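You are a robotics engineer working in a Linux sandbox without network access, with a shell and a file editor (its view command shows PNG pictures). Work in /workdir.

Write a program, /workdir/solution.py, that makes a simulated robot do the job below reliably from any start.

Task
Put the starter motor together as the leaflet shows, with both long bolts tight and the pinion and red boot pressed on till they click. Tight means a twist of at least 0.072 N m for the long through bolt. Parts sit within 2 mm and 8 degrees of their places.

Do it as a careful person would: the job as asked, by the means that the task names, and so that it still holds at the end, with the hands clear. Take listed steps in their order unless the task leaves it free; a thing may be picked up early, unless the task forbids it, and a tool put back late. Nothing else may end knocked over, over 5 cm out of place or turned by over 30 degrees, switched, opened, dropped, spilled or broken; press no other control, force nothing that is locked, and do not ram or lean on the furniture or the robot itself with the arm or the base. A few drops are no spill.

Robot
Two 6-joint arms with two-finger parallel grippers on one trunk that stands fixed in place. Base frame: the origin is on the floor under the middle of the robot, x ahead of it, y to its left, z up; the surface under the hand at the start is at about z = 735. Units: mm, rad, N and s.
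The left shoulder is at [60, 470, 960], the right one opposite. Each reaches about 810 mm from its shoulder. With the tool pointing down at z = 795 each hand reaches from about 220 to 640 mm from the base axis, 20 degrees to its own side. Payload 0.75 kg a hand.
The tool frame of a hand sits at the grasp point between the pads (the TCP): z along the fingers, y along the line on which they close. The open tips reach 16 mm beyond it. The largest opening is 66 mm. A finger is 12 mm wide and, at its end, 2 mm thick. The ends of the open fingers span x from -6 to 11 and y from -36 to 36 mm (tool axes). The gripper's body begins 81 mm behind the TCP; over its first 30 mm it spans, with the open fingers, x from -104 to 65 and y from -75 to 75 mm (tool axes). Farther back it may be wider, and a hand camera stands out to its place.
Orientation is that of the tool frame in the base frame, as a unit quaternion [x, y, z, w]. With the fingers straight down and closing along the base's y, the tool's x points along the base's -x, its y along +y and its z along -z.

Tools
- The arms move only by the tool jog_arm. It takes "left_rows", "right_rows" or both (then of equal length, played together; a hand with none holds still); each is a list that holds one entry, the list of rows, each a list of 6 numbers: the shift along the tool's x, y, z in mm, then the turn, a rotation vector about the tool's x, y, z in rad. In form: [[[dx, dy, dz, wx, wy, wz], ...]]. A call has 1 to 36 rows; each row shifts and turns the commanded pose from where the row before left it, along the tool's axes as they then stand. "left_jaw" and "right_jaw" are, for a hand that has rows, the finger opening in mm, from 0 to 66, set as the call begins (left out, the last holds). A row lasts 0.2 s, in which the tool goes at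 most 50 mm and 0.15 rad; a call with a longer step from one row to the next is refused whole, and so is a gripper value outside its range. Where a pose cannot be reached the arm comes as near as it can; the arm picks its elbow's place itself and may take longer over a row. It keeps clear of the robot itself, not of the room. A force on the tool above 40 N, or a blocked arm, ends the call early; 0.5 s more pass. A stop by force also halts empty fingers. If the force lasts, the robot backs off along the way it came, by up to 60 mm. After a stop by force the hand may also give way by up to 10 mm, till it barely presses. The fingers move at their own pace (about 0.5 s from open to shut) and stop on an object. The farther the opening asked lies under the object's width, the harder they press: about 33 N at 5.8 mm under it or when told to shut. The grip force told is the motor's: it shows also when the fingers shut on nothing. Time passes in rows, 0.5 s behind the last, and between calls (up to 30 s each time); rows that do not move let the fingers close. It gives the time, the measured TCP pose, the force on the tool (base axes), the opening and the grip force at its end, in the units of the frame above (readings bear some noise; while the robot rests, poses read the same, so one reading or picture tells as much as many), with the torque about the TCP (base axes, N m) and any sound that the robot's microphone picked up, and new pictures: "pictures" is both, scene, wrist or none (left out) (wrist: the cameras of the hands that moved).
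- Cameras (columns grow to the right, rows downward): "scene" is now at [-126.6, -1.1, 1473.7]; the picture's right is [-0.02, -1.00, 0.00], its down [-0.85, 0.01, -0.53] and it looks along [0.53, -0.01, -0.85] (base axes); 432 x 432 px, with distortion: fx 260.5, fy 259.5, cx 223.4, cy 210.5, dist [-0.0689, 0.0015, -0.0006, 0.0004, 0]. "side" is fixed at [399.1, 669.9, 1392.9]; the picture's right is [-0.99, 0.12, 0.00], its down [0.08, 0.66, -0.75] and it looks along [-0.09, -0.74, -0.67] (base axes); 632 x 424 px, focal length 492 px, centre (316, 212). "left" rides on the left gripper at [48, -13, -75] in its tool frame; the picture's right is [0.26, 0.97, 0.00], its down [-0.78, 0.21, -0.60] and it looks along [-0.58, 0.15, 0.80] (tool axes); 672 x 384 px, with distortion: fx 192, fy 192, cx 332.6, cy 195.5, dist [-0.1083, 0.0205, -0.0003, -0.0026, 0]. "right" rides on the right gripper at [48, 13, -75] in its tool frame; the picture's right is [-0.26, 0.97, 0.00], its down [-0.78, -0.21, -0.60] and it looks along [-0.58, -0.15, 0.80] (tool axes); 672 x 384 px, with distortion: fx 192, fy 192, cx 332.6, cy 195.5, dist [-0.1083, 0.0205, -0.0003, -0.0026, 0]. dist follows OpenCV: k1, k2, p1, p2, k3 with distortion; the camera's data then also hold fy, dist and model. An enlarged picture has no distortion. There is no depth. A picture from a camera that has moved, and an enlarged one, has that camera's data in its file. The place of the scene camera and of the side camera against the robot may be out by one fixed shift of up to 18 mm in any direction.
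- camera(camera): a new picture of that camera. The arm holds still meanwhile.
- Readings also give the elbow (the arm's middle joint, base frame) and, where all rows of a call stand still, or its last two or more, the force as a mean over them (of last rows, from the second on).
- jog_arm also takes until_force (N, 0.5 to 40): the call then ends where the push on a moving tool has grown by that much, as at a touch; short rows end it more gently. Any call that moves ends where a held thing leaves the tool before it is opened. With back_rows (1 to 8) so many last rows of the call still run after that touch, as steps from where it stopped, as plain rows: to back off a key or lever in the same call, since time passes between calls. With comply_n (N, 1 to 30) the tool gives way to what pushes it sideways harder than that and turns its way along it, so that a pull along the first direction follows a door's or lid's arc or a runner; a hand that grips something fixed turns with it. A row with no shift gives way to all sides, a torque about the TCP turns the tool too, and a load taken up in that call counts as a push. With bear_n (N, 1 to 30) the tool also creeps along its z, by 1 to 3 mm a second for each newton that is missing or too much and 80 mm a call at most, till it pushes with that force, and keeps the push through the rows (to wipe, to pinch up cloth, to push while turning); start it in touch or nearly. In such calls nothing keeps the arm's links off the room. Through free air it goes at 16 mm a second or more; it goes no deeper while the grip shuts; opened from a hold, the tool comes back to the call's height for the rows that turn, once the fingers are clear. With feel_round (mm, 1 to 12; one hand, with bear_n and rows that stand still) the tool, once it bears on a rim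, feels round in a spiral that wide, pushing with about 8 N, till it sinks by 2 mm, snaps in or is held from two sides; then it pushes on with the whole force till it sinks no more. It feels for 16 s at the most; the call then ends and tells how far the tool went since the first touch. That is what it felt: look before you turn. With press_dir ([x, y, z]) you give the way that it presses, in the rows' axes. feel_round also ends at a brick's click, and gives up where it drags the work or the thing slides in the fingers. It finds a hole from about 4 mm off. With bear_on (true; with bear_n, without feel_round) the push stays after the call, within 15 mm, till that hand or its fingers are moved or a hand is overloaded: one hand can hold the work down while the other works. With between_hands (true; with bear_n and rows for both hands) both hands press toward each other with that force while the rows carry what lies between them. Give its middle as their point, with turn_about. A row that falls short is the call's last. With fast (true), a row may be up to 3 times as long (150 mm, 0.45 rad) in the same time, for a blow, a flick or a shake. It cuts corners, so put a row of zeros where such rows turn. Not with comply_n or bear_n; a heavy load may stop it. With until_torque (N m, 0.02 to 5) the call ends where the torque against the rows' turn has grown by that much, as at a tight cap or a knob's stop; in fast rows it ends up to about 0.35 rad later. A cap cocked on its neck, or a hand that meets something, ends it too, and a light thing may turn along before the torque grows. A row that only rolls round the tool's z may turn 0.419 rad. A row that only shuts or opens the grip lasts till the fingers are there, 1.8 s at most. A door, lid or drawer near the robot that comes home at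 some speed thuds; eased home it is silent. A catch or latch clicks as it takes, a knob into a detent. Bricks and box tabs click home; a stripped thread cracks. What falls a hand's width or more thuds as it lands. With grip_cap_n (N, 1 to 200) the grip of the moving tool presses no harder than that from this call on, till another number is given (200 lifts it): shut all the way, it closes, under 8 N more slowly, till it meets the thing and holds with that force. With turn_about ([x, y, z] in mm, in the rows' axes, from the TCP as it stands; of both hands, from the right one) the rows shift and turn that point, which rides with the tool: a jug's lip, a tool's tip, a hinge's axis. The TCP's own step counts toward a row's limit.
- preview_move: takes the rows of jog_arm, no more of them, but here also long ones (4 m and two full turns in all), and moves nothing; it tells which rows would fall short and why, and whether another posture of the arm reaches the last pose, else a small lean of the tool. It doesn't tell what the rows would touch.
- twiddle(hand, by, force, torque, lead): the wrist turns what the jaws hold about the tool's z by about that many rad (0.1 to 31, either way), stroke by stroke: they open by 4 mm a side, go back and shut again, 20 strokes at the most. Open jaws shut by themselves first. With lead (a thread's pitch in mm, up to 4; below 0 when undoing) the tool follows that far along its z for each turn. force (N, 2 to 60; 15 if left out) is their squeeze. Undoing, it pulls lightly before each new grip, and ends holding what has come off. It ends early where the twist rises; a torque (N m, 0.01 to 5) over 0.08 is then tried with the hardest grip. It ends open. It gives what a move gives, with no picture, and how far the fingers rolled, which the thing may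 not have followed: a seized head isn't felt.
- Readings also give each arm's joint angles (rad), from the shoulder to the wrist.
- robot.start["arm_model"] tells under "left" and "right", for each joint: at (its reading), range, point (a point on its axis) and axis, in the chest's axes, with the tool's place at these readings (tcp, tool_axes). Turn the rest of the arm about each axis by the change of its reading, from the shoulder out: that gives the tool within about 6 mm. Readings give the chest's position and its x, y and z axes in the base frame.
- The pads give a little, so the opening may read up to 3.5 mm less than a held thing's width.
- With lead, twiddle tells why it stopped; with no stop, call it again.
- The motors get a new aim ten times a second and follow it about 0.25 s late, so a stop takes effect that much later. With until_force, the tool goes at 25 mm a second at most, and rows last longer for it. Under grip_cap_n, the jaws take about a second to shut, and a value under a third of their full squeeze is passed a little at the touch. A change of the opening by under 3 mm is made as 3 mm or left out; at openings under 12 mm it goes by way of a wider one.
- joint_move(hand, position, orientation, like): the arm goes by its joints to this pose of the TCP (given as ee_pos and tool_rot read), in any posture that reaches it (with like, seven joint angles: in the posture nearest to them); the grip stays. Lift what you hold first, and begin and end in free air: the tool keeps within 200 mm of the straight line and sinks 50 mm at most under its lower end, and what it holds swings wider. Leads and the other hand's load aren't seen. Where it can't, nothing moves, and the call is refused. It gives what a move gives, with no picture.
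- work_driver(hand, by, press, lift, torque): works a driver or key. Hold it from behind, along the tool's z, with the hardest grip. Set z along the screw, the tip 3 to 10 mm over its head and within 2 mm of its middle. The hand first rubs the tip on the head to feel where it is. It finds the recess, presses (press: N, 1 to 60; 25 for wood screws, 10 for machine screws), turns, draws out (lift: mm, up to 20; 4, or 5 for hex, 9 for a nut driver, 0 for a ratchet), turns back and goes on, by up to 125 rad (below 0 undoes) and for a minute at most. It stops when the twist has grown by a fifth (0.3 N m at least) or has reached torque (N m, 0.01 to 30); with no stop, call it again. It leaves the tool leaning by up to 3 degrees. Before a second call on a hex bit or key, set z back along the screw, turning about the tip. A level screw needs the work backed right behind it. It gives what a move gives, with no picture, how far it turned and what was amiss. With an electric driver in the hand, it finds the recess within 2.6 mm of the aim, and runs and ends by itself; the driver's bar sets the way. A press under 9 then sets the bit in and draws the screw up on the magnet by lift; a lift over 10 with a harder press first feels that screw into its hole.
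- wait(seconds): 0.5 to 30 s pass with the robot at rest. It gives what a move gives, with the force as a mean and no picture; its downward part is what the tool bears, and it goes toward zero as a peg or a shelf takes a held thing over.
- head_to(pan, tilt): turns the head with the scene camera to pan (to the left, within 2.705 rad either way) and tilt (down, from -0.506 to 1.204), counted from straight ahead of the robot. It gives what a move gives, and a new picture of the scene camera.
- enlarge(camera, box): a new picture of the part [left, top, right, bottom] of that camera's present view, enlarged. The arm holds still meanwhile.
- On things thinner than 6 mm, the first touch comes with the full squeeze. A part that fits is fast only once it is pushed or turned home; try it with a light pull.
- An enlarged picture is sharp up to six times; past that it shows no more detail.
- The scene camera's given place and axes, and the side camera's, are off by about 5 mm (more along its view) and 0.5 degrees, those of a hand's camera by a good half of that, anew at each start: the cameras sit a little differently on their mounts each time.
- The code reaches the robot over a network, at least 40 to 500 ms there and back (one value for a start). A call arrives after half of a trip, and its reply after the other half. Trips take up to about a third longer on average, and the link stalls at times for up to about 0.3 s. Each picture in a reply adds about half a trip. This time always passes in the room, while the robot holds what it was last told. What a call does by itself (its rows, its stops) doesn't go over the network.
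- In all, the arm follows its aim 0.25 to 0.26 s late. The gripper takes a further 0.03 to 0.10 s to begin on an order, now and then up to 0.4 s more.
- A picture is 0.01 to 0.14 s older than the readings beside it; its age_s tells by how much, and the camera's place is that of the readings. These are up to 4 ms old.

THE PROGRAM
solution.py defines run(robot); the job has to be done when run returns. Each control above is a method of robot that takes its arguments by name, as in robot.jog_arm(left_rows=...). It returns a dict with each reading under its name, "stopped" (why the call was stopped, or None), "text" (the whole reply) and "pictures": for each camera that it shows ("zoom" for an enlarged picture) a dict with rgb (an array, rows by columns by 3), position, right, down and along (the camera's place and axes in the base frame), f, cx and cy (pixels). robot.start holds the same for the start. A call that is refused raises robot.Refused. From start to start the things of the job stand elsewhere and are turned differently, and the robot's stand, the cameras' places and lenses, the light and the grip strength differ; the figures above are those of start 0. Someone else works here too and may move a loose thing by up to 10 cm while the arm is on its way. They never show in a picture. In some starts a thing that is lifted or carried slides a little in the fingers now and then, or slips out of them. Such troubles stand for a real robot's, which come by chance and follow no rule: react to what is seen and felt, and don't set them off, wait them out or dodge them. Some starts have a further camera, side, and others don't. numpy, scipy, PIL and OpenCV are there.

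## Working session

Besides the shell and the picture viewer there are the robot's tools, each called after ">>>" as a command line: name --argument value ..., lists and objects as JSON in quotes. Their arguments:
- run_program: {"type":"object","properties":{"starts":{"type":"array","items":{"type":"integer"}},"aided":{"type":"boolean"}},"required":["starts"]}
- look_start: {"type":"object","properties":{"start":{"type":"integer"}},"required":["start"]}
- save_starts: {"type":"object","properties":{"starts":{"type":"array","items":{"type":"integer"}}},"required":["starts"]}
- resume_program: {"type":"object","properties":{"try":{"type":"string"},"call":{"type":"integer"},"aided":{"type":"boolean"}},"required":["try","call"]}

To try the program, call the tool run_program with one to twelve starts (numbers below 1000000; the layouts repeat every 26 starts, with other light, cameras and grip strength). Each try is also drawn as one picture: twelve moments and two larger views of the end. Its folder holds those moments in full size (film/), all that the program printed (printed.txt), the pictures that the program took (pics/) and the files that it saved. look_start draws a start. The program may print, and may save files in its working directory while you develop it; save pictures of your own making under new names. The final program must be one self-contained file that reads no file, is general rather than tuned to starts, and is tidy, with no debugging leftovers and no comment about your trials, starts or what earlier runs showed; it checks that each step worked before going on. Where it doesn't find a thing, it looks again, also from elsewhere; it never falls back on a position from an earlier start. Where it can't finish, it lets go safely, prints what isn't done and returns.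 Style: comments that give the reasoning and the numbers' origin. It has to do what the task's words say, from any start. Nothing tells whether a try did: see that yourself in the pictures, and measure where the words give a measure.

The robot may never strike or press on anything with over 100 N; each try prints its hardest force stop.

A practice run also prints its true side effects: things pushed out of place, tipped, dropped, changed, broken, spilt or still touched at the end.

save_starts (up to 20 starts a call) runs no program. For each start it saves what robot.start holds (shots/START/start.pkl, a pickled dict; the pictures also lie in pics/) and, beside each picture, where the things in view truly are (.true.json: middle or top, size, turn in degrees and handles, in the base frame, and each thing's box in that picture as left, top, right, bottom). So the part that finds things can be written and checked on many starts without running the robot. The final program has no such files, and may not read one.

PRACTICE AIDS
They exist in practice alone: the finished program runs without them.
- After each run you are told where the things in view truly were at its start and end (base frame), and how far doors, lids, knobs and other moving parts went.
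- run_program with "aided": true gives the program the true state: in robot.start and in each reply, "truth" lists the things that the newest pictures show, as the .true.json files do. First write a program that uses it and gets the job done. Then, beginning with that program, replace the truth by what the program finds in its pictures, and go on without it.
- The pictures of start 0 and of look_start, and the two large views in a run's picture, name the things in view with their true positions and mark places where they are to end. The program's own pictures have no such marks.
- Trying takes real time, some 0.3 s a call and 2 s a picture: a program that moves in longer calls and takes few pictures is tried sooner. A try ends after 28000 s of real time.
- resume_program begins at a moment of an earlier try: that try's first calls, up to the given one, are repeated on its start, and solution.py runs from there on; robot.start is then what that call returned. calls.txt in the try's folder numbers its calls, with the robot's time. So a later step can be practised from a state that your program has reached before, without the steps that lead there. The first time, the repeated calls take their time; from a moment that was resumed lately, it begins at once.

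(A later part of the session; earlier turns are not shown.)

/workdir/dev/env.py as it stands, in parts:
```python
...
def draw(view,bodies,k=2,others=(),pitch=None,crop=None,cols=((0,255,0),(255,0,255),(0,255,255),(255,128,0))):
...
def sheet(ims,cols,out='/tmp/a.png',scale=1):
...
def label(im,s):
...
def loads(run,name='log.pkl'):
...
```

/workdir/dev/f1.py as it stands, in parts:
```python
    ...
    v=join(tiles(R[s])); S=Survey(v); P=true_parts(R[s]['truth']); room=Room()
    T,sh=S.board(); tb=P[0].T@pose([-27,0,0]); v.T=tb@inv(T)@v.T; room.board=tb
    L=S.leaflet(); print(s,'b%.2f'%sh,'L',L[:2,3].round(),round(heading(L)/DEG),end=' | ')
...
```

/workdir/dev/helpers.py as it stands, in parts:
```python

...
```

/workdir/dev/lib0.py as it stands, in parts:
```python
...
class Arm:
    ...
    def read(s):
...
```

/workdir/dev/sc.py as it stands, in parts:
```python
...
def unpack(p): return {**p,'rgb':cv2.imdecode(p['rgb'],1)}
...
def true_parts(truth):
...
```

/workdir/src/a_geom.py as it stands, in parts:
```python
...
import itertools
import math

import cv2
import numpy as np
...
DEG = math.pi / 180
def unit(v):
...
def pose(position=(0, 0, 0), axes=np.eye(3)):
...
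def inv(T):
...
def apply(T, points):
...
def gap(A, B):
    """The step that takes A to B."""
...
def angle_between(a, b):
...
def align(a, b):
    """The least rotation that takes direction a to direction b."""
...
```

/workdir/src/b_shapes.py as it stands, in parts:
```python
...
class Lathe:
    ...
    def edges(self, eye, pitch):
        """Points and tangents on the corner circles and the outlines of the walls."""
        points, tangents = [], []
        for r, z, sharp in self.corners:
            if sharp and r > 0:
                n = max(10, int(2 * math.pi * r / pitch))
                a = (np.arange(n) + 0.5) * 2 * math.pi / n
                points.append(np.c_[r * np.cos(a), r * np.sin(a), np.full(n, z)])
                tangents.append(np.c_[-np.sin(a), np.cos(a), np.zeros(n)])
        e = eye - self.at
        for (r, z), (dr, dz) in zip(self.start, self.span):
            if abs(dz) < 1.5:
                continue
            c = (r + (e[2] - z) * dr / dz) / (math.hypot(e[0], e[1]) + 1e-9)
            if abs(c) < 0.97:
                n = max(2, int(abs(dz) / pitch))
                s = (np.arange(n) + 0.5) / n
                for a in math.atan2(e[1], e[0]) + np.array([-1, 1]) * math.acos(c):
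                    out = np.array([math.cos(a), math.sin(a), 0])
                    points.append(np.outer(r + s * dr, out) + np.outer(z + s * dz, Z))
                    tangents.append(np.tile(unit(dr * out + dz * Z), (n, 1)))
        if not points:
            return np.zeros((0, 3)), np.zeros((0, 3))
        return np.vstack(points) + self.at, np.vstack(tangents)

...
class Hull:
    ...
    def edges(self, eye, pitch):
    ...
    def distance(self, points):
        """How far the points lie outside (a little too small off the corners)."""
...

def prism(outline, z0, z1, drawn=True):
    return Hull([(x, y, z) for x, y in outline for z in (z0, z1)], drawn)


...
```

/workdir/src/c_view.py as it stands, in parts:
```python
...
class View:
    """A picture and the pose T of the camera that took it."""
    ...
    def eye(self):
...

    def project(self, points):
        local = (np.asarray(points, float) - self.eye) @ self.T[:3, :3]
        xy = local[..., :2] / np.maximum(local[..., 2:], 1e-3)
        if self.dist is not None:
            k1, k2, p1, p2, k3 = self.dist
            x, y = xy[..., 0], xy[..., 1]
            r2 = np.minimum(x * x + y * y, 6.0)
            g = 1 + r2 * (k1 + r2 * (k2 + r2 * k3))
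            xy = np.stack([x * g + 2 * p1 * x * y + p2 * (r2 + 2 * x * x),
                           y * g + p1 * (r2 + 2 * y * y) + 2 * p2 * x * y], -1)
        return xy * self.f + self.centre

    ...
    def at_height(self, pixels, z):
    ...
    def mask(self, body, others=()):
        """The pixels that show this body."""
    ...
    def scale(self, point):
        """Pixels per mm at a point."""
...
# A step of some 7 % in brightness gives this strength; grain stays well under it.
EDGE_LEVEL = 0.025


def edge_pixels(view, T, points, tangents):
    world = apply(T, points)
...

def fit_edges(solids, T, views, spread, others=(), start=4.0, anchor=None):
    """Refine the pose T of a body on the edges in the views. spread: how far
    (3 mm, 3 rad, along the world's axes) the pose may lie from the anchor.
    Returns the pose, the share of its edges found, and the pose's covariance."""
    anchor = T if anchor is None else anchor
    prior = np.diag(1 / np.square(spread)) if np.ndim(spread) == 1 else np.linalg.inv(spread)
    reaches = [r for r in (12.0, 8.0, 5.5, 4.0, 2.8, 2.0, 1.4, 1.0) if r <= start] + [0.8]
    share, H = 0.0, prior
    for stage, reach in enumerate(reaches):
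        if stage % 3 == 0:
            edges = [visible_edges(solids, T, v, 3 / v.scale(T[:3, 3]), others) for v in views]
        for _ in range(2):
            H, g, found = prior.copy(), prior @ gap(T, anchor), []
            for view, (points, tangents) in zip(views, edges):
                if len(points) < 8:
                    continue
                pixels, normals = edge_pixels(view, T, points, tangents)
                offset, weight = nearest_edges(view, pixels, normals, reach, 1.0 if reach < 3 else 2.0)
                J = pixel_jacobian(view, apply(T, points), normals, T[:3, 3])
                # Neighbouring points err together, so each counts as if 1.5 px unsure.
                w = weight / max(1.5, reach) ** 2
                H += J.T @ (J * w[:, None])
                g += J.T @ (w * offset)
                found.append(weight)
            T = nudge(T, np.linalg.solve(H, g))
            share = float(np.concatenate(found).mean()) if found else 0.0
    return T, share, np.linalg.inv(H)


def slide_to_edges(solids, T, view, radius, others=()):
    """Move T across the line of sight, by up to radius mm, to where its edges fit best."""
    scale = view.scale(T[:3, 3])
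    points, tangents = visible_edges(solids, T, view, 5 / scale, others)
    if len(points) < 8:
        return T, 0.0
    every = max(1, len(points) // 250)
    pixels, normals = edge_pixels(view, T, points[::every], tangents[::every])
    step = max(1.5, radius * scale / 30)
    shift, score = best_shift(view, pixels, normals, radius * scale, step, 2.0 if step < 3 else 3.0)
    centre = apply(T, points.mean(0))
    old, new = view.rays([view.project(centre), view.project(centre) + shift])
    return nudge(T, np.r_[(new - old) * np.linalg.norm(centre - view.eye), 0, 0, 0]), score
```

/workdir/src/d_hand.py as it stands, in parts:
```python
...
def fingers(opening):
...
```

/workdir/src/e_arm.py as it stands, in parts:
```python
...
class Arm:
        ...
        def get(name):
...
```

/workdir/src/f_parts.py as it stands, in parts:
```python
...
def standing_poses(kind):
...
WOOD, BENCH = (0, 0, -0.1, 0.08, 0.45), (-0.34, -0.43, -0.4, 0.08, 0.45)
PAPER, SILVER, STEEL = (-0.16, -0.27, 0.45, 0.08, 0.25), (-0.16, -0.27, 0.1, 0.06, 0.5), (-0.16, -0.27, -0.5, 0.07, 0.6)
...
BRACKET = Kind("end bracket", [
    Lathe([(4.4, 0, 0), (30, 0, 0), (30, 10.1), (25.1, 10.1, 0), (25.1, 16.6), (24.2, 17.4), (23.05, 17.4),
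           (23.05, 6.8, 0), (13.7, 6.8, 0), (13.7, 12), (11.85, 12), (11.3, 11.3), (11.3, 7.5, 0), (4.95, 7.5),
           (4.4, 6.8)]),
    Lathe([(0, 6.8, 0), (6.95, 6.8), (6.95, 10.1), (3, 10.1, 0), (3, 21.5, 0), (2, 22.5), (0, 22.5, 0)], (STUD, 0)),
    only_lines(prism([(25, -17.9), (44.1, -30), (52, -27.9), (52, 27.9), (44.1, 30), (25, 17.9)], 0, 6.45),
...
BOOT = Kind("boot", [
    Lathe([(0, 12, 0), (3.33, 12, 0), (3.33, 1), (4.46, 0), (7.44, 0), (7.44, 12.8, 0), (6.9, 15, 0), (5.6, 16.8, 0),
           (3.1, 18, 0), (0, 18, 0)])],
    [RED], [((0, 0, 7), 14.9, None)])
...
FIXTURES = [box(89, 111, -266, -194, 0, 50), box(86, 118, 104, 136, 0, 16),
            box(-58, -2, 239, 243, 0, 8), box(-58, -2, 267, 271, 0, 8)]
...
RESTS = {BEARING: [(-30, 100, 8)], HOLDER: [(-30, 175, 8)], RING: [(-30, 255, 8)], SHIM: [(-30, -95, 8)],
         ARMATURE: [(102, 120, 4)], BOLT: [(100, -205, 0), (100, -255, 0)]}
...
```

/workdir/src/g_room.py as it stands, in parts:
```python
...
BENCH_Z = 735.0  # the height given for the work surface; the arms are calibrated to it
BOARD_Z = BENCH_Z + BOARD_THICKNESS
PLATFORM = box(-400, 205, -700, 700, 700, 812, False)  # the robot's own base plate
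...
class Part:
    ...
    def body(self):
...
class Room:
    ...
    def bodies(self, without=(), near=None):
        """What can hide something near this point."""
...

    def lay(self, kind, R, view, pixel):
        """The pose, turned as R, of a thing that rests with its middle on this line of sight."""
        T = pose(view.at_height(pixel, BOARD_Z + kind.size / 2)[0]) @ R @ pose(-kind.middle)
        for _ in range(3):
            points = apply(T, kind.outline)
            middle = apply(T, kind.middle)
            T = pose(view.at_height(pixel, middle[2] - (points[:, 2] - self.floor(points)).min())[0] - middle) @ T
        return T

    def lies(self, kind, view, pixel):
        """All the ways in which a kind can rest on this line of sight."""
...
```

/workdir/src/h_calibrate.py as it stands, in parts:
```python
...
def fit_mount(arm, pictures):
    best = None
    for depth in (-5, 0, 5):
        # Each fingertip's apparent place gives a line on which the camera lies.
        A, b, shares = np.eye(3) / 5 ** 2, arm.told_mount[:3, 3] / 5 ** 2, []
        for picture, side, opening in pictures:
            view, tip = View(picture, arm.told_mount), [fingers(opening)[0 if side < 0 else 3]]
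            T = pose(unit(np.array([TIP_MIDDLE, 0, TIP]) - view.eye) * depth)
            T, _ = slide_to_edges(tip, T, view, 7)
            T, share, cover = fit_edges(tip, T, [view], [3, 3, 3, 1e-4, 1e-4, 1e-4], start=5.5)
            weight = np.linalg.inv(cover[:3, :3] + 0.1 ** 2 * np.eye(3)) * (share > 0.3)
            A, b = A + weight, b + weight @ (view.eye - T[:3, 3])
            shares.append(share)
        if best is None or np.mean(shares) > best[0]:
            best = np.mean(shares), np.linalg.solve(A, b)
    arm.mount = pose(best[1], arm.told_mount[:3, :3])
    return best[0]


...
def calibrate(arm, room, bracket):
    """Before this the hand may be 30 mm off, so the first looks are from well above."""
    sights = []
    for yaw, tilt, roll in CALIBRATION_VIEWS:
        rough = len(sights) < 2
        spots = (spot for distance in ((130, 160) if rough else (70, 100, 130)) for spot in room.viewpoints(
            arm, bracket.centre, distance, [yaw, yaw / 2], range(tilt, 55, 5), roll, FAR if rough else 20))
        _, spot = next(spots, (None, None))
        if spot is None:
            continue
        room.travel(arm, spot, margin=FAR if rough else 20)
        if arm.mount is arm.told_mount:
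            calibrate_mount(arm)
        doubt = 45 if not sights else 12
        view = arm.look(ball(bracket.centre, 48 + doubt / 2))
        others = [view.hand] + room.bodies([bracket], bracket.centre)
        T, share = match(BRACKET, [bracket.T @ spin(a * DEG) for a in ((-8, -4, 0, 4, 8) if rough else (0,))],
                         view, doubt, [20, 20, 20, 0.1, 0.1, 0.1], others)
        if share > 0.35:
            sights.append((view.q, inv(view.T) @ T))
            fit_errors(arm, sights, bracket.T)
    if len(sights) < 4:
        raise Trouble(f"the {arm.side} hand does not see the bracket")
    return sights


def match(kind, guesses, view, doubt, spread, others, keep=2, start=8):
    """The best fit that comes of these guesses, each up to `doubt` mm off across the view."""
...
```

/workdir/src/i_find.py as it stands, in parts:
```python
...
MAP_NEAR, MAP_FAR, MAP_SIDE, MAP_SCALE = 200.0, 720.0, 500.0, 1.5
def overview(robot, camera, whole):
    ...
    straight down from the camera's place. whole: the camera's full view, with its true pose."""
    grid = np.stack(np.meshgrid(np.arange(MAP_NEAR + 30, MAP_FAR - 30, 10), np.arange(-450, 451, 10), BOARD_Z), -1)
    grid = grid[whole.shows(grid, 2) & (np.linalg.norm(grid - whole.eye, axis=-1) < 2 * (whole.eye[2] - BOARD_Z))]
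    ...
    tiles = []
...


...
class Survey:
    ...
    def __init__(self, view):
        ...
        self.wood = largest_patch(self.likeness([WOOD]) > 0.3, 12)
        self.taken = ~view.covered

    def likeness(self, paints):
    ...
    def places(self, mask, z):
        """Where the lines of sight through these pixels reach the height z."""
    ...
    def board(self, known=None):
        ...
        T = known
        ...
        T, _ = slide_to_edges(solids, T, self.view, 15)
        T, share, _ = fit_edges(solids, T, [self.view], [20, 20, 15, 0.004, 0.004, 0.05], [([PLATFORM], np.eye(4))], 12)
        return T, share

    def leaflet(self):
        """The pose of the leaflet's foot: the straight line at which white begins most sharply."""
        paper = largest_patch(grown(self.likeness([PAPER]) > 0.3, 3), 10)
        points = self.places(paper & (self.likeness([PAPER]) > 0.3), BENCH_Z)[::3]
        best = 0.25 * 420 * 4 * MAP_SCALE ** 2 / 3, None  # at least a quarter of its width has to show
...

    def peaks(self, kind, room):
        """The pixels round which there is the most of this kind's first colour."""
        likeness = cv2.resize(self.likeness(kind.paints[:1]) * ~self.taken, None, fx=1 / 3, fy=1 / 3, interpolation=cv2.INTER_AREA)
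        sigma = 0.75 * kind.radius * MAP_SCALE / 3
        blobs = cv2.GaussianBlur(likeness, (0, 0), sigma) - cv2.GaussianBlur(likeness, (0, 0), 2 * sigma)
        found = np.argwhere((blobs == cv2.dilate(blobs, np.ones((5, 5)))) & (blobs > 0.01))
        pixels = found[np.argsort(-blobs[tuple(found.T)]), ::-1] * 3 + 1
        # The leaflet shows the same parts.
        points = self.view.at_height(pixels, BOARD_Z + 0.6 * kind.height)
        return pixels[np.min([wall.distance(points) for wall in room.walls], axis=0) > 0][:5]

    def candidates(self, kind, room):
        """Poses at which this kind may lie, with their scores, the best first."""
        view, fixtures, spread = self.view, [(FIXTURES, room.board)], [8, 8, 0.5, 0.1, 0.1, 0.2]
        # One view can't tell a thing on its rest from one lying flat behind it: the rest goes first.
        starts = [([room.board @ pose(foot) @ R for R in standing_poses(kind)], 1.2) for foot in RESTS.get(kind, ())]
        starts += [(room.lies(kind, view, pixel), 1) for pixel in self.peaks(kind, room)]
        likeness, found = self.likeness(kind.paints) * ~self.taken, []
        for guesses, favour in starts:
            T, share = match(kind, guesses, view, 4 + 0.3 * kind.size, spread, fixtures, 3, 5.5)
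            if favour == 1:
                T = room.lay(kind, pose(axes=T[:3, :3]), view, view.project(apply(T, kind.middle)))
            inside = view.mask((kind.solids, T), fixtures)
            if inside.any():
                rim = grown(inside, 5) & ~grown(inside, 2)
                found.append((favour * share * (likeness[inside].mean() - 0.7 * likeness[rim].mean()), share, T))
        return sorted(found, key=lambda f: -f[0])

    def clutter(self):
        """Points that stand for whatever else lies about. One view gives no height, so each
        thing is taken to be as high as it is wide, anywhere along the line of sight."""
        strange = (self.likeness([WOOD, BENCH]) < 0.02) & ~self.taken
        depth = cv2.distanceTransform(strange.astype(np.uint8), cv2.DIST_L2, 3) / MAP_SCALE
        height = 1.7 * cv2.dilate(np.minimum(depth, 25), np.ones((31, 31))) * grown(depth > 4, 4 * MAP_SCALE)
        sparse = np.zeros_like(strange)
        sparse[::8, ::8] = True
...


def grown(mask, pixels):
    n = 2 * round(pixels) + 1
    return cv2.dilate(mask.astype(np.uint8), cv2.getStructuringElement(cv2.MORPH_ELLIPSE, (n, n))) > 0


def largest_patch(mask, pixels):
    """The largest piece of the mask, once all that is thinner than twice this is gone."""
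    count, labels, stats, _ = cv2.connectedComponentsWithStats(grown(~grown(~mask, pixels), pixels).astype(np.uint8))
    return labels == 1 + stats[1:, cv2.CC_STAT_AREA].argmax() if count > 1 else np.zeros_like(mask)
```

View /tmp/a.png

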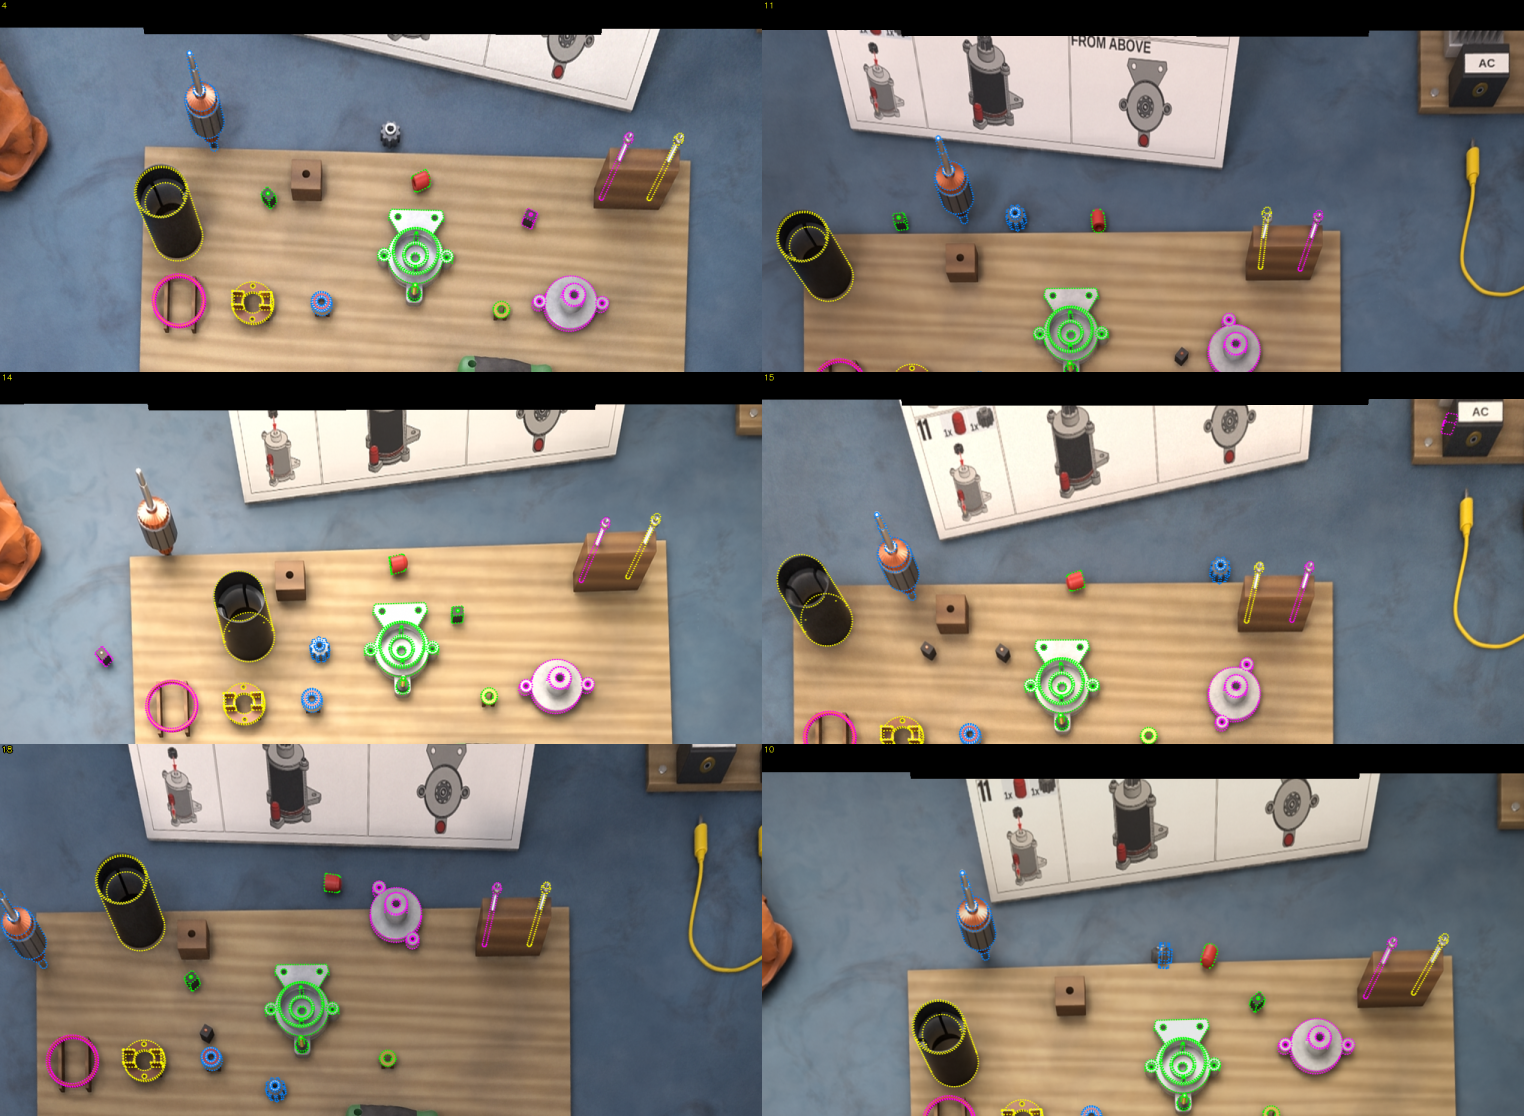

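```bash
cd /workdir; python3 - <<'E'
s=open('/workdir/src/c_view.py').read()
s=s.replace('''def fit_edges(solids''','''class Fit(NamedTuple):
    T: np.ndarray
    share: float  # of the model's visible edges, found in the picture
    length: float  # of those edges, in pixels
    covariance: np.ndarray

    @property
    def evidence(self):
        """Edges found count for the pose, edges missed against it."""
        return (self.share - CHANCE) * self.length


def fit_edges(solids''')
s=s.replace('''(3 mm, 3 rad, along the world's axes) the pose may lie from the anchor.
    Returns the pose, the share of its edges found, and the pose's covariance."""''','''(3 mm, 3 rad, along the world's axes) the pose may lie from the anchor; start: how many pixels."""''')
s=s.replace("    share, H = 0.0, prior\n","")
s=s.replace("H, g, found = prior.copy(), prior @ gap(T, anchor), []","H, g, found = prior.copy(), prior @ gap(T, anchor), np.zeros(0)")
s=s.replace("found.append(weight)","found = np.r_[found, weight]")
s=s.replace('''            share = float(np.concatenate(found).mean()) if found else 0.0
    return T, share, np.linalg.inv(H)''','''    return Fit(T, found.sum() / max(len(found), 1), 3 * len(found), np.linalg.inv(H))''')
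s=s.replace("np.r_[(new - old) * np.linalg.norm(centre - view.eye), 0, 0, 0]), score","np.r_[(new - old) * np.linalg.norm(centre - view.eye), 0, 0, 0]), (score - 1.5 * CHANCE) * len(points)")
s=s.replace("        return T, 0.0\n","        return T, -np.inf\n")
s=s.replace("EDGE_LEVEL = 0.025\n","EDGE_LEVEL = 0.025\n# A model laid on the wrong thing finds about this share of its edges.\nCHANCE = 0.2\n")
s=s.rstrip()+'''


def match(solids, guesses, view, doubt, spread, others, keep=2, start=8):
    """The best fit that comes of these guesses, each up to `doubt` mm off across the view."""
    slid = sorted((slide_to_edges(solids, T, view, doubt, others) for T in guesses), key=lambda s: -s[1])
    best = max((fit_edges(solids, T, [view], spread, others, start) for T, _ in slid[:keep]), key=lambda fit: fit.evidence)
    return fit_edges(solids, best.T, [view], spread, others, 2)
'''
open('/workdir/src/c_view.py','w').write(s)
s=open('/workdir/src/a_geom.py').read()
s=s.replace("import math\n","import math\nfrom typing import NamedTuple\n")
open('/workdir/src/a_geom.py','w').write(s)
s=open('/workdir/src/h_calibrate.py').read()
s=s[:s.index("def match(")].rstrip()+"\n"
s=s.replace("T, share, cover = fit_edges(tip","T, share, _, cover = fit_edges(tip")
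s=s.replace("T, share = match(BRACKET, [","T, share, *_ = match(BRACKET.solids, [")
open('/workdir/src/h_calibrate.py','w').write(s)
s=open('/workdir/src/i_find.py').read()
s=s.replace("np.arange(MAP_NEAR + 30, MAP_FAR - 30, 10)","np.arange(MAP_NEAR + 30, MAP_FAR, 10)")
s=s.replace('''        T, share, _ = fit_edges(solids, T, [self.view], [20, 20, 15, 0.004, 0.004, 0.05], [([PLATFORM], np.eye(4))], 12)
        return T, share''','''        return fit_edges(solids, T, [self.view], [20, 20, 15, 0.004, 0.004, 0.05], [([PLATFORM], np.eye(4))], 12)''')
s=s.replace('''        self.taken = ~view.covered
''','''        self.strange = (self.likeness([WOOD, BENCH]) < 0.02) & view.covered
        self.taken = ~view.covered
''')
a=s.index("    def peaks("); b=s.index("    def clutter(")
s=s[:a]+'''    def peaks(self, kind, room):
        """The pixels round which there is the most of this kind's first colour, on nothing too bulky to be it."""
        bulky = opened(self.strange & ~self.taken, (1.2 * kind.radius + 4) * MAP_SCALE)
        likeness = self.likeness(kind.paints[:1]) * ~self.taken * ~grown(bulky, 3)
        likeness = cv2.resize(likeness, None, fx=1 / 3, fy=1 / 3, interpolation=cv2.INTER_AREA)
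        sigma = 0.75 * kind.radius * MAP_SCALE / 3
        blobs = cv2.GaussianBlur(likeness, (0, 0), sigma) - cv2.GaussianBlur(likeness, (0, 0), 2 * sigma)
        found = np.argwhere((blobs == cv2.dilate(blobs, np.ones((7, 7)))) & (blobs > 0.01))
        pixels = found[np.argsort(-blobs[tuple(found.T)]), ::-1] * 3 + 1
        # The leaflet shows the same parts.
        points = self.view.at_height(pixels, BOARD_Z + 0.6 * kind.height)
        return pixels[np.min([wall.distance(points) for wall in room.walls], axis=0) > 0][:8]

    def candidates(self, kind, room):
        """Poses at which this kind may lie, with their scores, the best first."""
        view, fixtures, spread = self.view, [(FIXTURES, room.board)], [8, 8, 0.5, 0.1, 0.1, 0.2]
        likeness, found = self.likeness(kind.paints) * ~self.taken, []

        def rate(T, share, favour):
            inside = view.mask((kind.solids, T), fixtures)
            if (inside & ~self.taken).sum() > 0.3 * inside.sum():
                rim = grown(inside, 6) & ~grown(inside, 3)
                plain = 1 - 0.7 * (self.strange & ~self.taken)[rim].mean()
                found.append((favour * (share - CHANCE) * plain * math.sqrt(likeness[inside].mean()), share, T))

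        # One view can't tell a thing on its rest from one lying flat behind it: the rest goes first.
        for foot in RESTS.get(kind, ()):
            guesses = [room.board @ pose(foot) @ R for R in standing_poses(kind)]
            rate(*match(kind.solids, guesses, view, 4, spread, fixtures, 1, 4)[:2], 1.3)
        for pixel in self.peaks(kind, room):
            fit = match(kind.solids, room.lies(kind, view, pixel), view, 4 + 0.3 * kind.size, spread, fixtures, 3, 5.5)
            rate(room.lay(kind, pose(axes=fit.T[:3, :3]), view, view.project(apply(fit.T, kind.middle))), fit.share, 1)
        return sorted(found, key=lambda f: -f[0])

'''+s[b:]
s=s.replace("        strange = (self.likeness([WOOD, BENCH]) < 0.02) & ~self.taken\n","        strange = self.strange & ~self.taken\n")
a=s.index("def grown(")
s=s[:a]+'''def grown(mask, pixels):
    return cv2.distanceTransform((~mask).astype(np.uint8), cv2.DIST_L2, 5) <= pixels


def opened(mask, pixels):
    """The mask without all that is thinner than twice this."""
    return grown(~grown(~mask, pixels), pixels)


def largest_patch(mask, pixels):
    count, labels, stats, _ = cv2.connectedComponentsWithStats(opened(mask, pixels).astype(np.uint8))
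    return labels == 1 + stats[1:, cv2.CC_STAT_AREA].argmax() if count > 1 else np.zeros_like(mask)
'''
open('/workdir/src/i_find.py','w').write(s)
E
sed -i 's/T,sh=S.board()/T,sh,*_=S.board()/' dev/f1.py
(python3 dev/f1.py 0 1 2 3 4 5 6 7 8 9 > /tmp/o1 2>&1 &  python3 dev/f1.py 10 11 12 13 14 15 17 18 20 >/tmp/o2 2>&1; wait); cat /tmp/o1 /tmp/o2
```

```text
0 b0.61 L [609. -72.] -4 | 23s 7025
1 b0.56 L [553. -84.] -7 | brush 0.30/0.61 next 0.12 d1 t101; 20s 13945
2 b0.56 L [599.  84.] -4 | 20s 4060
3 b0.58 L [ 555. -104.] 10 | brush 0.19/0.50 next 0.05 d1 t91; 21s 11040
4 b0.60 L [ 619. -121.] -12 | 24s 6588
5 b0.60 L [ 605. -185.] -12 | 23s 13226
6 b0.59 L [ 663. -112.] -6 | housi 0.20/0.47 next 0.03 d5 t3; 22s 4152
7 b0.55 L [544. -69.] -2 | pinio 0.06/0.30 next 0.03 d15 t57; 22s 10679
8 b0.62 L [650. 161.] 12 | 23s 3890
9 b0.60 L [598. -17.] 2 | housi 0.19/0.45 next 0.18 d577 t79; brush 0.28/0.56 next 0.27 d117 t87; 20s 7251
10 b0.58 L [572. -68.] 7 | pinio 0.06/0.30 next 0.02 d12 t55; brush 0.09/0.49 next 0.09 d282 t98; 20s 5464
11 b0.55 L [584. 111.] -6 | 21s 2279
12 b0.58 L [627. 113.] -2 | 23s 2896
13 b0.60 L [656. -45.] -3 | 20s 13266
14 b0.63 L [619. -48.] 6 | brush 0.29/0.57 next 0.16 d3 t98; 27s 6168
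15 b0.54 L [583.   0.] 12 | boot 0.36/0.66 next 0.22 d2 t4; pinio 0.19/0.44 next 0.00 d14 t3; 23s 2301
17 b0.62 L [612. -56.] 0 | 23s 6071
18 b0.59 L [614.  36.] -2 | 25s 5692
20 b0.59 L [590. -46.] -7 | pinio 0.31/0.61 next 0.31 d430 t88; 20s 10406
```

```bash
cd /workdir; python3 - <<'E'
s=open('/workdir/src/c_view.py').read()
s=s.replace('''    def project(self, points):''','''    def reduced(self, factor):
        """The same view with fewer pixels."""
        rgb = cv2.resize(self.rgb, None, fx=factor, fy=factor, interpolation=cv2.INTER_AREA)
        (f, fy), (cx, cy) = self.f * factor, (self.centre + 0.5) * factor - 0.5
        return View({"rgb": rgb, "f": f, "fy": fy, "cx": cx, "cy": cy, "dist": self.dist}, self.T)

    def project(self, points):''')
open('/workdir/src/c_view.py','w').write(s)
s=open('/workdir/src/i_find.py').read()
s=s.replace('''        self.strange = (self.likeness([WOOD, BENCH]) < 0.02) & view.covered
''','''        white = self.likeness([PAPER]) > 0.2
        self.paper = white & largest_patch(grown(white, 3), 10) & ~grown(self.wood, 3)
        self.strange = (self.likeness([WOOD, BENCH]) < 0.02) & view.covered & ~self.paper
''')
s=s.replace('''        paper = largest_patch(grown(self.likeness([PAPER]) > 0.3, 3), 10)
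        points = self.places(paper & (self.likeness([PAPER]) > 0.3), BENCH_Z)[::3]''','''        points = self.places(self.paper, BENCH_Z)[::3]''')
s=s.replace('''def grown(''','''def recognise(kind, T, view, room, others, doubt):
    """How a part lies, from a close view of it: each way that it can rest is tried on a
    reduced picture, and the best few on the sharp one."""
    middle = apply(T, kind.middle)
    coarse = view.reduced(min(1, 22 / (kind.size * view.scale(middle))))
    spread = [8, 8, 6, 0.15, 0.15, 0.3]
    guesses = [T] + room.lies(kind, view, view.project(middle))
    slid = sorted((slide_to_edges(kind.solids, G, coarse, doubt, others) for G in guesses), key=lambda s: -s[1])
    fits = sorted((fit_edges(kind.solids, G, [coarse], spread, others, 4) for G, _ in slid[:10]), key=lambda f: -f.evidence)
    return sorted((fit_edges(kind.solids, fit.T, [view], spread, others, 5.5) for fit in fits[:5]), key=lambda f: -f.evidence)


def grown(''')
open('/workdir/src/i_find.py','w').write(s)
E
cat > dev/f2.py <<'E'
exec(open('/workdir/dev/sc.py').read())
R=loads(18); R.update(loads(16)); ims=[]; rng=np.random.default_rng(0); ST={}
for s in map(int,sys.argv[1:]):
    P=true_parts(R[s]['truth']); room=Room(); room.board=P[0].T@pose([-27,0,0]); room.parts=P; print(s,end=': ')
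    for l in R[s]['log']:
        if l['tag']!='part': continue
        t0=time.time(); v=View(unpack(l['pic']),l['T']); p=[p for p in P if p.truth==l['truth']][0]; k=p.kind
        others=[(fingers(l['w']),l['tool']),(FIXTURES,room.board)]+room.bodies([p],p.centre)
        T0=pose([*rng.normal(0,3,2),0])@p.T
        F=recognise(k,T0,v,room,others,12); f=F[0]
        d=apply(f.T,k.middle)-p.centre; tilt=angle_between(f.T[:3,2],Z)/DEG
        ST.setdefault(k.name,[]).append((f.share,f.evidence,time.time()-t0))
        if np.abs(d).max()>5 or abs(tilt-p.truth['tilt'])>4 or p.truth['tilt'] not in(0,) and k is not BOOT or f.share<.4:
            print(k.name.split()[-1],d.round(1),'t%.0f/%d %.2f;'%(tilt,p.truth['tilt'],f.share),end=' ')
            ims.append(label(draw(v,[(k.solids,f.T)],1,crop=(300,300)),'%d %.2f t%.0f'%(s,f.share,tilt)))
    print()
for n,a in ST.items(): a=np.array(a); print(n,a.min(0),a.max(0))
sheet(ims[:20],5)
E
rm -f /tmp/a.png; python3 dev/f2.py 1 3 7 8 9 13 18 20 24
```

```text
1: boot [ 1.6 -0.3  9.5] t77/90 0.47; bolt [-1.6 -2.6  5.3] t174/0 0.32; bolt [ 15.   -8.9 -22.2] t78/0 0.28; 
3: boot [ 1.6 -0.   2.9] t96/90 0.52; shim [1.5 0.1 0.2] t5/0 0.69; bolt [ 7.   0.4 -4.4] t3/0 0.49; bolt [1.  1.  1.6] t174/0 0.40; 
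7: pinion [ 0.1 -1.3  0.9] t40/39 0.57; bolt [ 6.4  0.7 -6.3] t4/0 0.50; bolt [ 4.4  1.8 -6.6] t2/0 0.44; 
8: armature [ 3.8 -1.2  1. ] t91/90 0.49; brush [ 3.1 -0.9  2.8] t92/90 0.56; bolt [-7.8  1.4 -3.1] t3/0 0.19; bolt [ 40.8  -8.  -34.9] t98/0 0.36; 
9: housing [ 1.9  0.5 -1.6] t19/19 0.55; pinion [ 1.1 -0.5  1.9] t40/40 0.52; bolt [ 35.5  -5.7 -32.7] t90/0 0.12; bolt [-2.  -9.6  3.9] t3/0 0.33; 
13: boot [2.7 0.2 7.3] t78/90 0.49; bolt [ 12.5 -19.5 -34.8] t90/0 0.00; bolt [-0.5  1.7  3.7] t175/0 0.39; 
18: bearing [  8.3  -3.5 -10.1] t14/0 0.36; bolt [ 2.9 -0.4  2.6] t177/0 0.27; bolt [-2.6 -3.8  7.3] t171/0 0.31; 
20: armature [ 3.4 -2.1 -0.5] t89/90 0.42; boot [-0.2 -0.8 12. ] t72/90 0.47; bolt [ 17.4 -10.2 -24.4] t81/0 0.28; 
24: bolt [ 17.3 -17.1 -32. ] t90/0 0.10; bolt [-2.2 -2.4  4.4] t171/0 0.32; 
brush holder [  0.5  884.47   0.64] [   0.57 1084.96    0.73]
brush [  0.56 240.7    0.56] [  0.7  418.95   0.79]
housing [  0.53 723.87   0.4 ] [  0.58 896.83   0.5 ]
seal ring [  0.66 919.99   0.18] [   0.7  1011.79    0.19]
armature [  0.42 250.06   0.4 ] [  0.61 345.24   0.51]
bearing [  0.36 349.59   0.19] [   0.69 1150.56    0.23]
pinion [  0.52 573.05   0.68] [  0.59 864.66   0.94]
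shim [  0.58 246.38   0.12] [  0.69 334.72   0.16]
boot [  0.47 190.68   0.33] [  0.71 293.23   0.47]
nose cover [  0.54 617.24   0.43] [  0.6  781.53   0.57]
through bolt [  0.   -23.38   0.27] [ 0.58 75.56  0.34]
```

View /tmp/a.png

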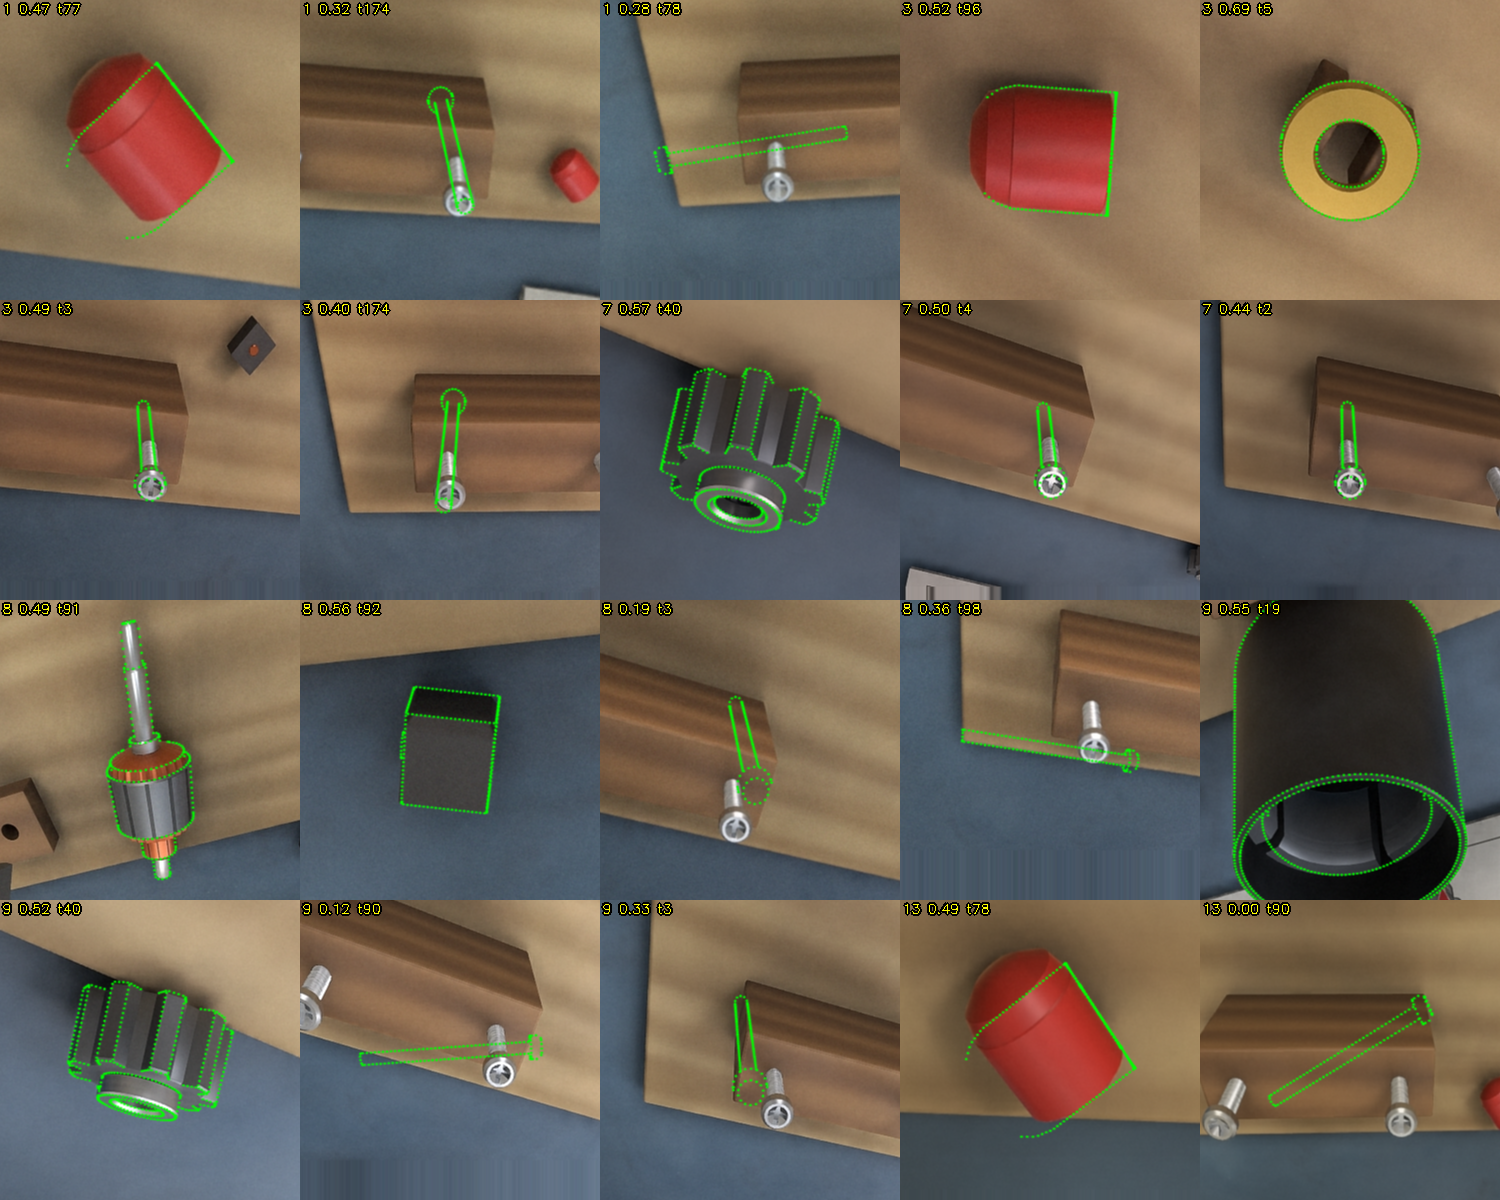

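```bash
cd /workdir; python3 - <<'E'
s=open('/workdir/src/b_shapes.py').read()
s=s.replace("            if abs(dz) < 1.5:\n","            if abs(dz) < 1.1:\n")
s=s.replace("n = max(2, int(abs(dz) / pitch))","n = max(2, int(math.hypot(dr, dz) / pitch))")
s=s.replace('''def prism(''','''class Placed:
    """A solid at the pose T, so that several parts can be fitted as one body."""

    def __init__(self, solid, T):
        self.solid, self.T = solid, T

    def edges(self, eye, pitch):
        points, tangents = self.solid.edges(apply(inv(self.T), eye), pitch)
        return apply(self.T, points), tangents @ self.T[:3, :3].T

    def hit(self, eye, rays):
        return self.solid.hit(apply(inv(self.T), eye), rays @ self.T[:3, :3])


def prism(''')
open('/workdir/src/b_shapes.py','w').write(s)
s=open('/workdir/src/f_parts.py').read()
s=s.replace('''(7.44, 0), (7.44, 12.8, 0), (6.9, 15, 0), (5.6, 16.8, 0),
           (3.1, 18, 0), (0, 18, 0)])]''','''(7.44, 0), (7.44, 12.8), (6.9, 15, 0), (5.6, 16.8, 0),
           (3.1, 18), (0, 18, 0)])]''')
open('/workdir/src/f_parts.py','w').write(s)
s=open('/workdir/src/i_find.py').read()
a=s.index("def recognise("); b=s.index("def grown(")
s=s[:a]+'''def recognise(kind, T, view, room, others, doubt):
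    """How a part lies, from a close view of it: each way that it can rest is tried on a
    reduced picture, and the best few on the sharp one."""
    middle = apply(T, kind.middle)
    coarse = view.reduced(min(1, 20 / (kind.radius * view.scale(middle))))
    if room.on_rest(kind, T):
        guesses, spread = [T @ R for R in standing_poses(kind)], [8, 8, 2, 0.02, 0.02, 0.3]
    else:
        guesses, spread = [T] + room.lies(kind, view, view.project(middle)), [8, 8, 6, 0.1, 0.1, 0.3]
    slid = sorted((slide_to_edges(kind.solids, G, coarse, doubt, others) for G in guesses), key=lambda s: -s[1])
    fits = sorted((fit_edges(kind.solids, G, [coarse], spread, others, 4) for G, _ in slid[:10]), key=lambda f: -f.evidence)
    best = max((fit_edges(kind.solids, fit.T, [view], spread, others, 5.5) for fit in fits[:5]), key=lambda f: f.evidence)
    # One view tells a tilt poorly: a part that fits about as well lying level does lie level.
    level = fit_edges(kind.solids, levelled(kind, best.T), [view], [3, 3, 3, 0.006, 0.006, 0.1], others, 4)
    return level if level.evidence > 0.9 * best.evidence else best


def levelled(kind, T):
    """T, turned about the part's middle so that its axis is upright or level, whichever is nearer."""
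    axes = T[:3, :3]
    if abs(axes[2, 2]) > 0.7 or kind.fold == 2:
        highest = axes[:, np.abs(axes[2]).argmax()]
        turn = align(highest, Z * np.sign(highest[2]))
    else:
        turn = align(axes[:, 2], unit(axes[:, 2] * [1, 1, 0]))
    return pose(apply(T, kind.middle), turn @ axes) @ pose(-kind.middle)


'''+s[b:]
open('/workdir/src/i_find.py','w').write(s)
s=open('/workdir/src/g_room.py').read()
s=s.replace('''    def lay(self''','''    def on_rest(self, kind, T):
        foot = apply(inv(self.board), T[:3, 3])
        return T[2, 2] > 0.95 and any(np.abs(foot - rest).max() < 7 and abs(foot[2] - rest[2]) < 3.5
                                      for rest in RESTS.get(kind, ()))

    def lay(self''')
open('/workdir/src/g_room.py','w').write(s)
E
sed -i 's/F=recognise(k,T0,v,room,others,12); f=F\[0\]/f=recognise(k,T0,v,room,others,12)/; s/rng.normal(0,3,2)/rng.uniform(-5,5,2)/; s/or p.truth\[.tilt.\] not in(0,) and k is not BOOT/or 0/' dev/f2.py; rm -f /tmp/a.png; python3 dev/f2.py 1 3 7 8 9 13 18 20 24
```

```text
1: 
3: 
7: 
8: brush [ 1.  -0.1  6.8] t91/90 0.54; 
9: bolt [ 0.6 -0.3  6.1] t0/0 0.58; bolt [ 0.8 -0.1  6.4] t0/0 0.60; 
13: bolt [-0.3  0.4  5.2] t0/0 0.51; 
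18: 
20: 
24: 
brush holder [  0.5  881.13   0.65] [   0.57 1077.99    0.7 ]
brush [  0.54 240.74   0.47] [  0.68 412.75   0.7 ]
housing [  0.51 688.02   0.37] [  0.59 894.72   0.47]
seal ring [  0.66 925.85   0.15] [   0.7  1018.62    0.16]
armature [  0.42 264.31   0.12] [  0.61 349.1    0.54]
bearing [   0.66 1050.37    0.16] [   0.69 1149.6     0.18]
pinion [  0.52 572.92   0.61] [  0.59 864.27   0.85]
shim [  0.6  272.05   0.1 ] [  0.69 332.19   0.13]
boot [  0.53 259.78   0.4 ] [  0.61 474.3    0.54]
nose cover [  0.54 614.73   0.42] [  0.6  777.2    0.56]
through bolt [ 0.42 34.15  0.14] [ 0.62 77.47  0.16]
```

View /tmp/a.png

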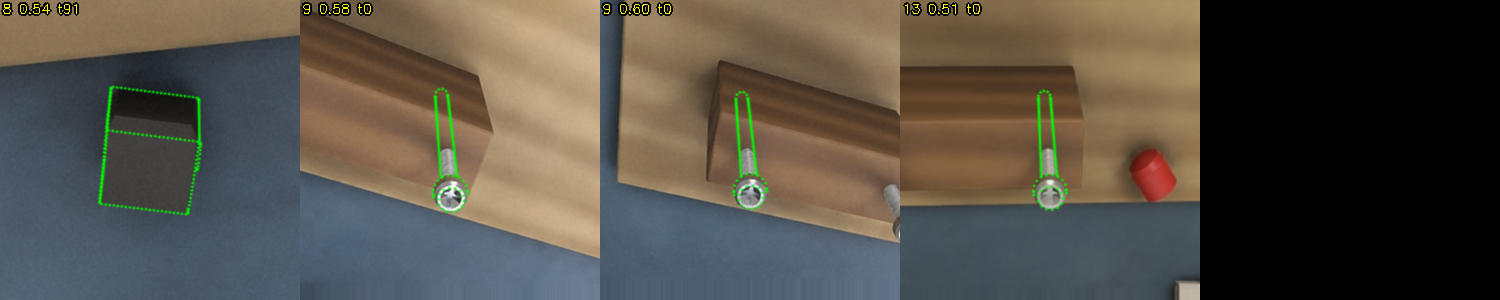

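```bash
cd /workdir; cat > /tmp/an.py <<'E'
exec(open('/workdir/dev/sc.py').read())
R=loads(18); ims=[]
def crop(v,p,r,k,g=1):
    u=v.project(p); im=cv2.getRectSubPix(v.rgb[...,::-1].copy(),(r,r),tuple(map(float,u))); im=(255*(im/255.)**g).astype(np.uint8)
    return cv2.resize(im,(450,450),interpolation=cv2.INTER_CUBIC)
for s,n in ((8,'brush'),(24,'brush'),(24,'holder'),(13,'holder')):
    for l in R[s]['log']:
        if l['tag']=='part' and l['truth']['name'].split()[-1]==n:
            v=View(unpack(l['pic']),l['T']); ims.append(crop(v,np.array(l['truth']['centre']),190 if n=='brush' else 260,3,.55 if n=='brush' else .8))
sheet(ims,3)
E
rm -f /tmp/a.png; python3 /tmp/an.py
```

```text
(no output)
```

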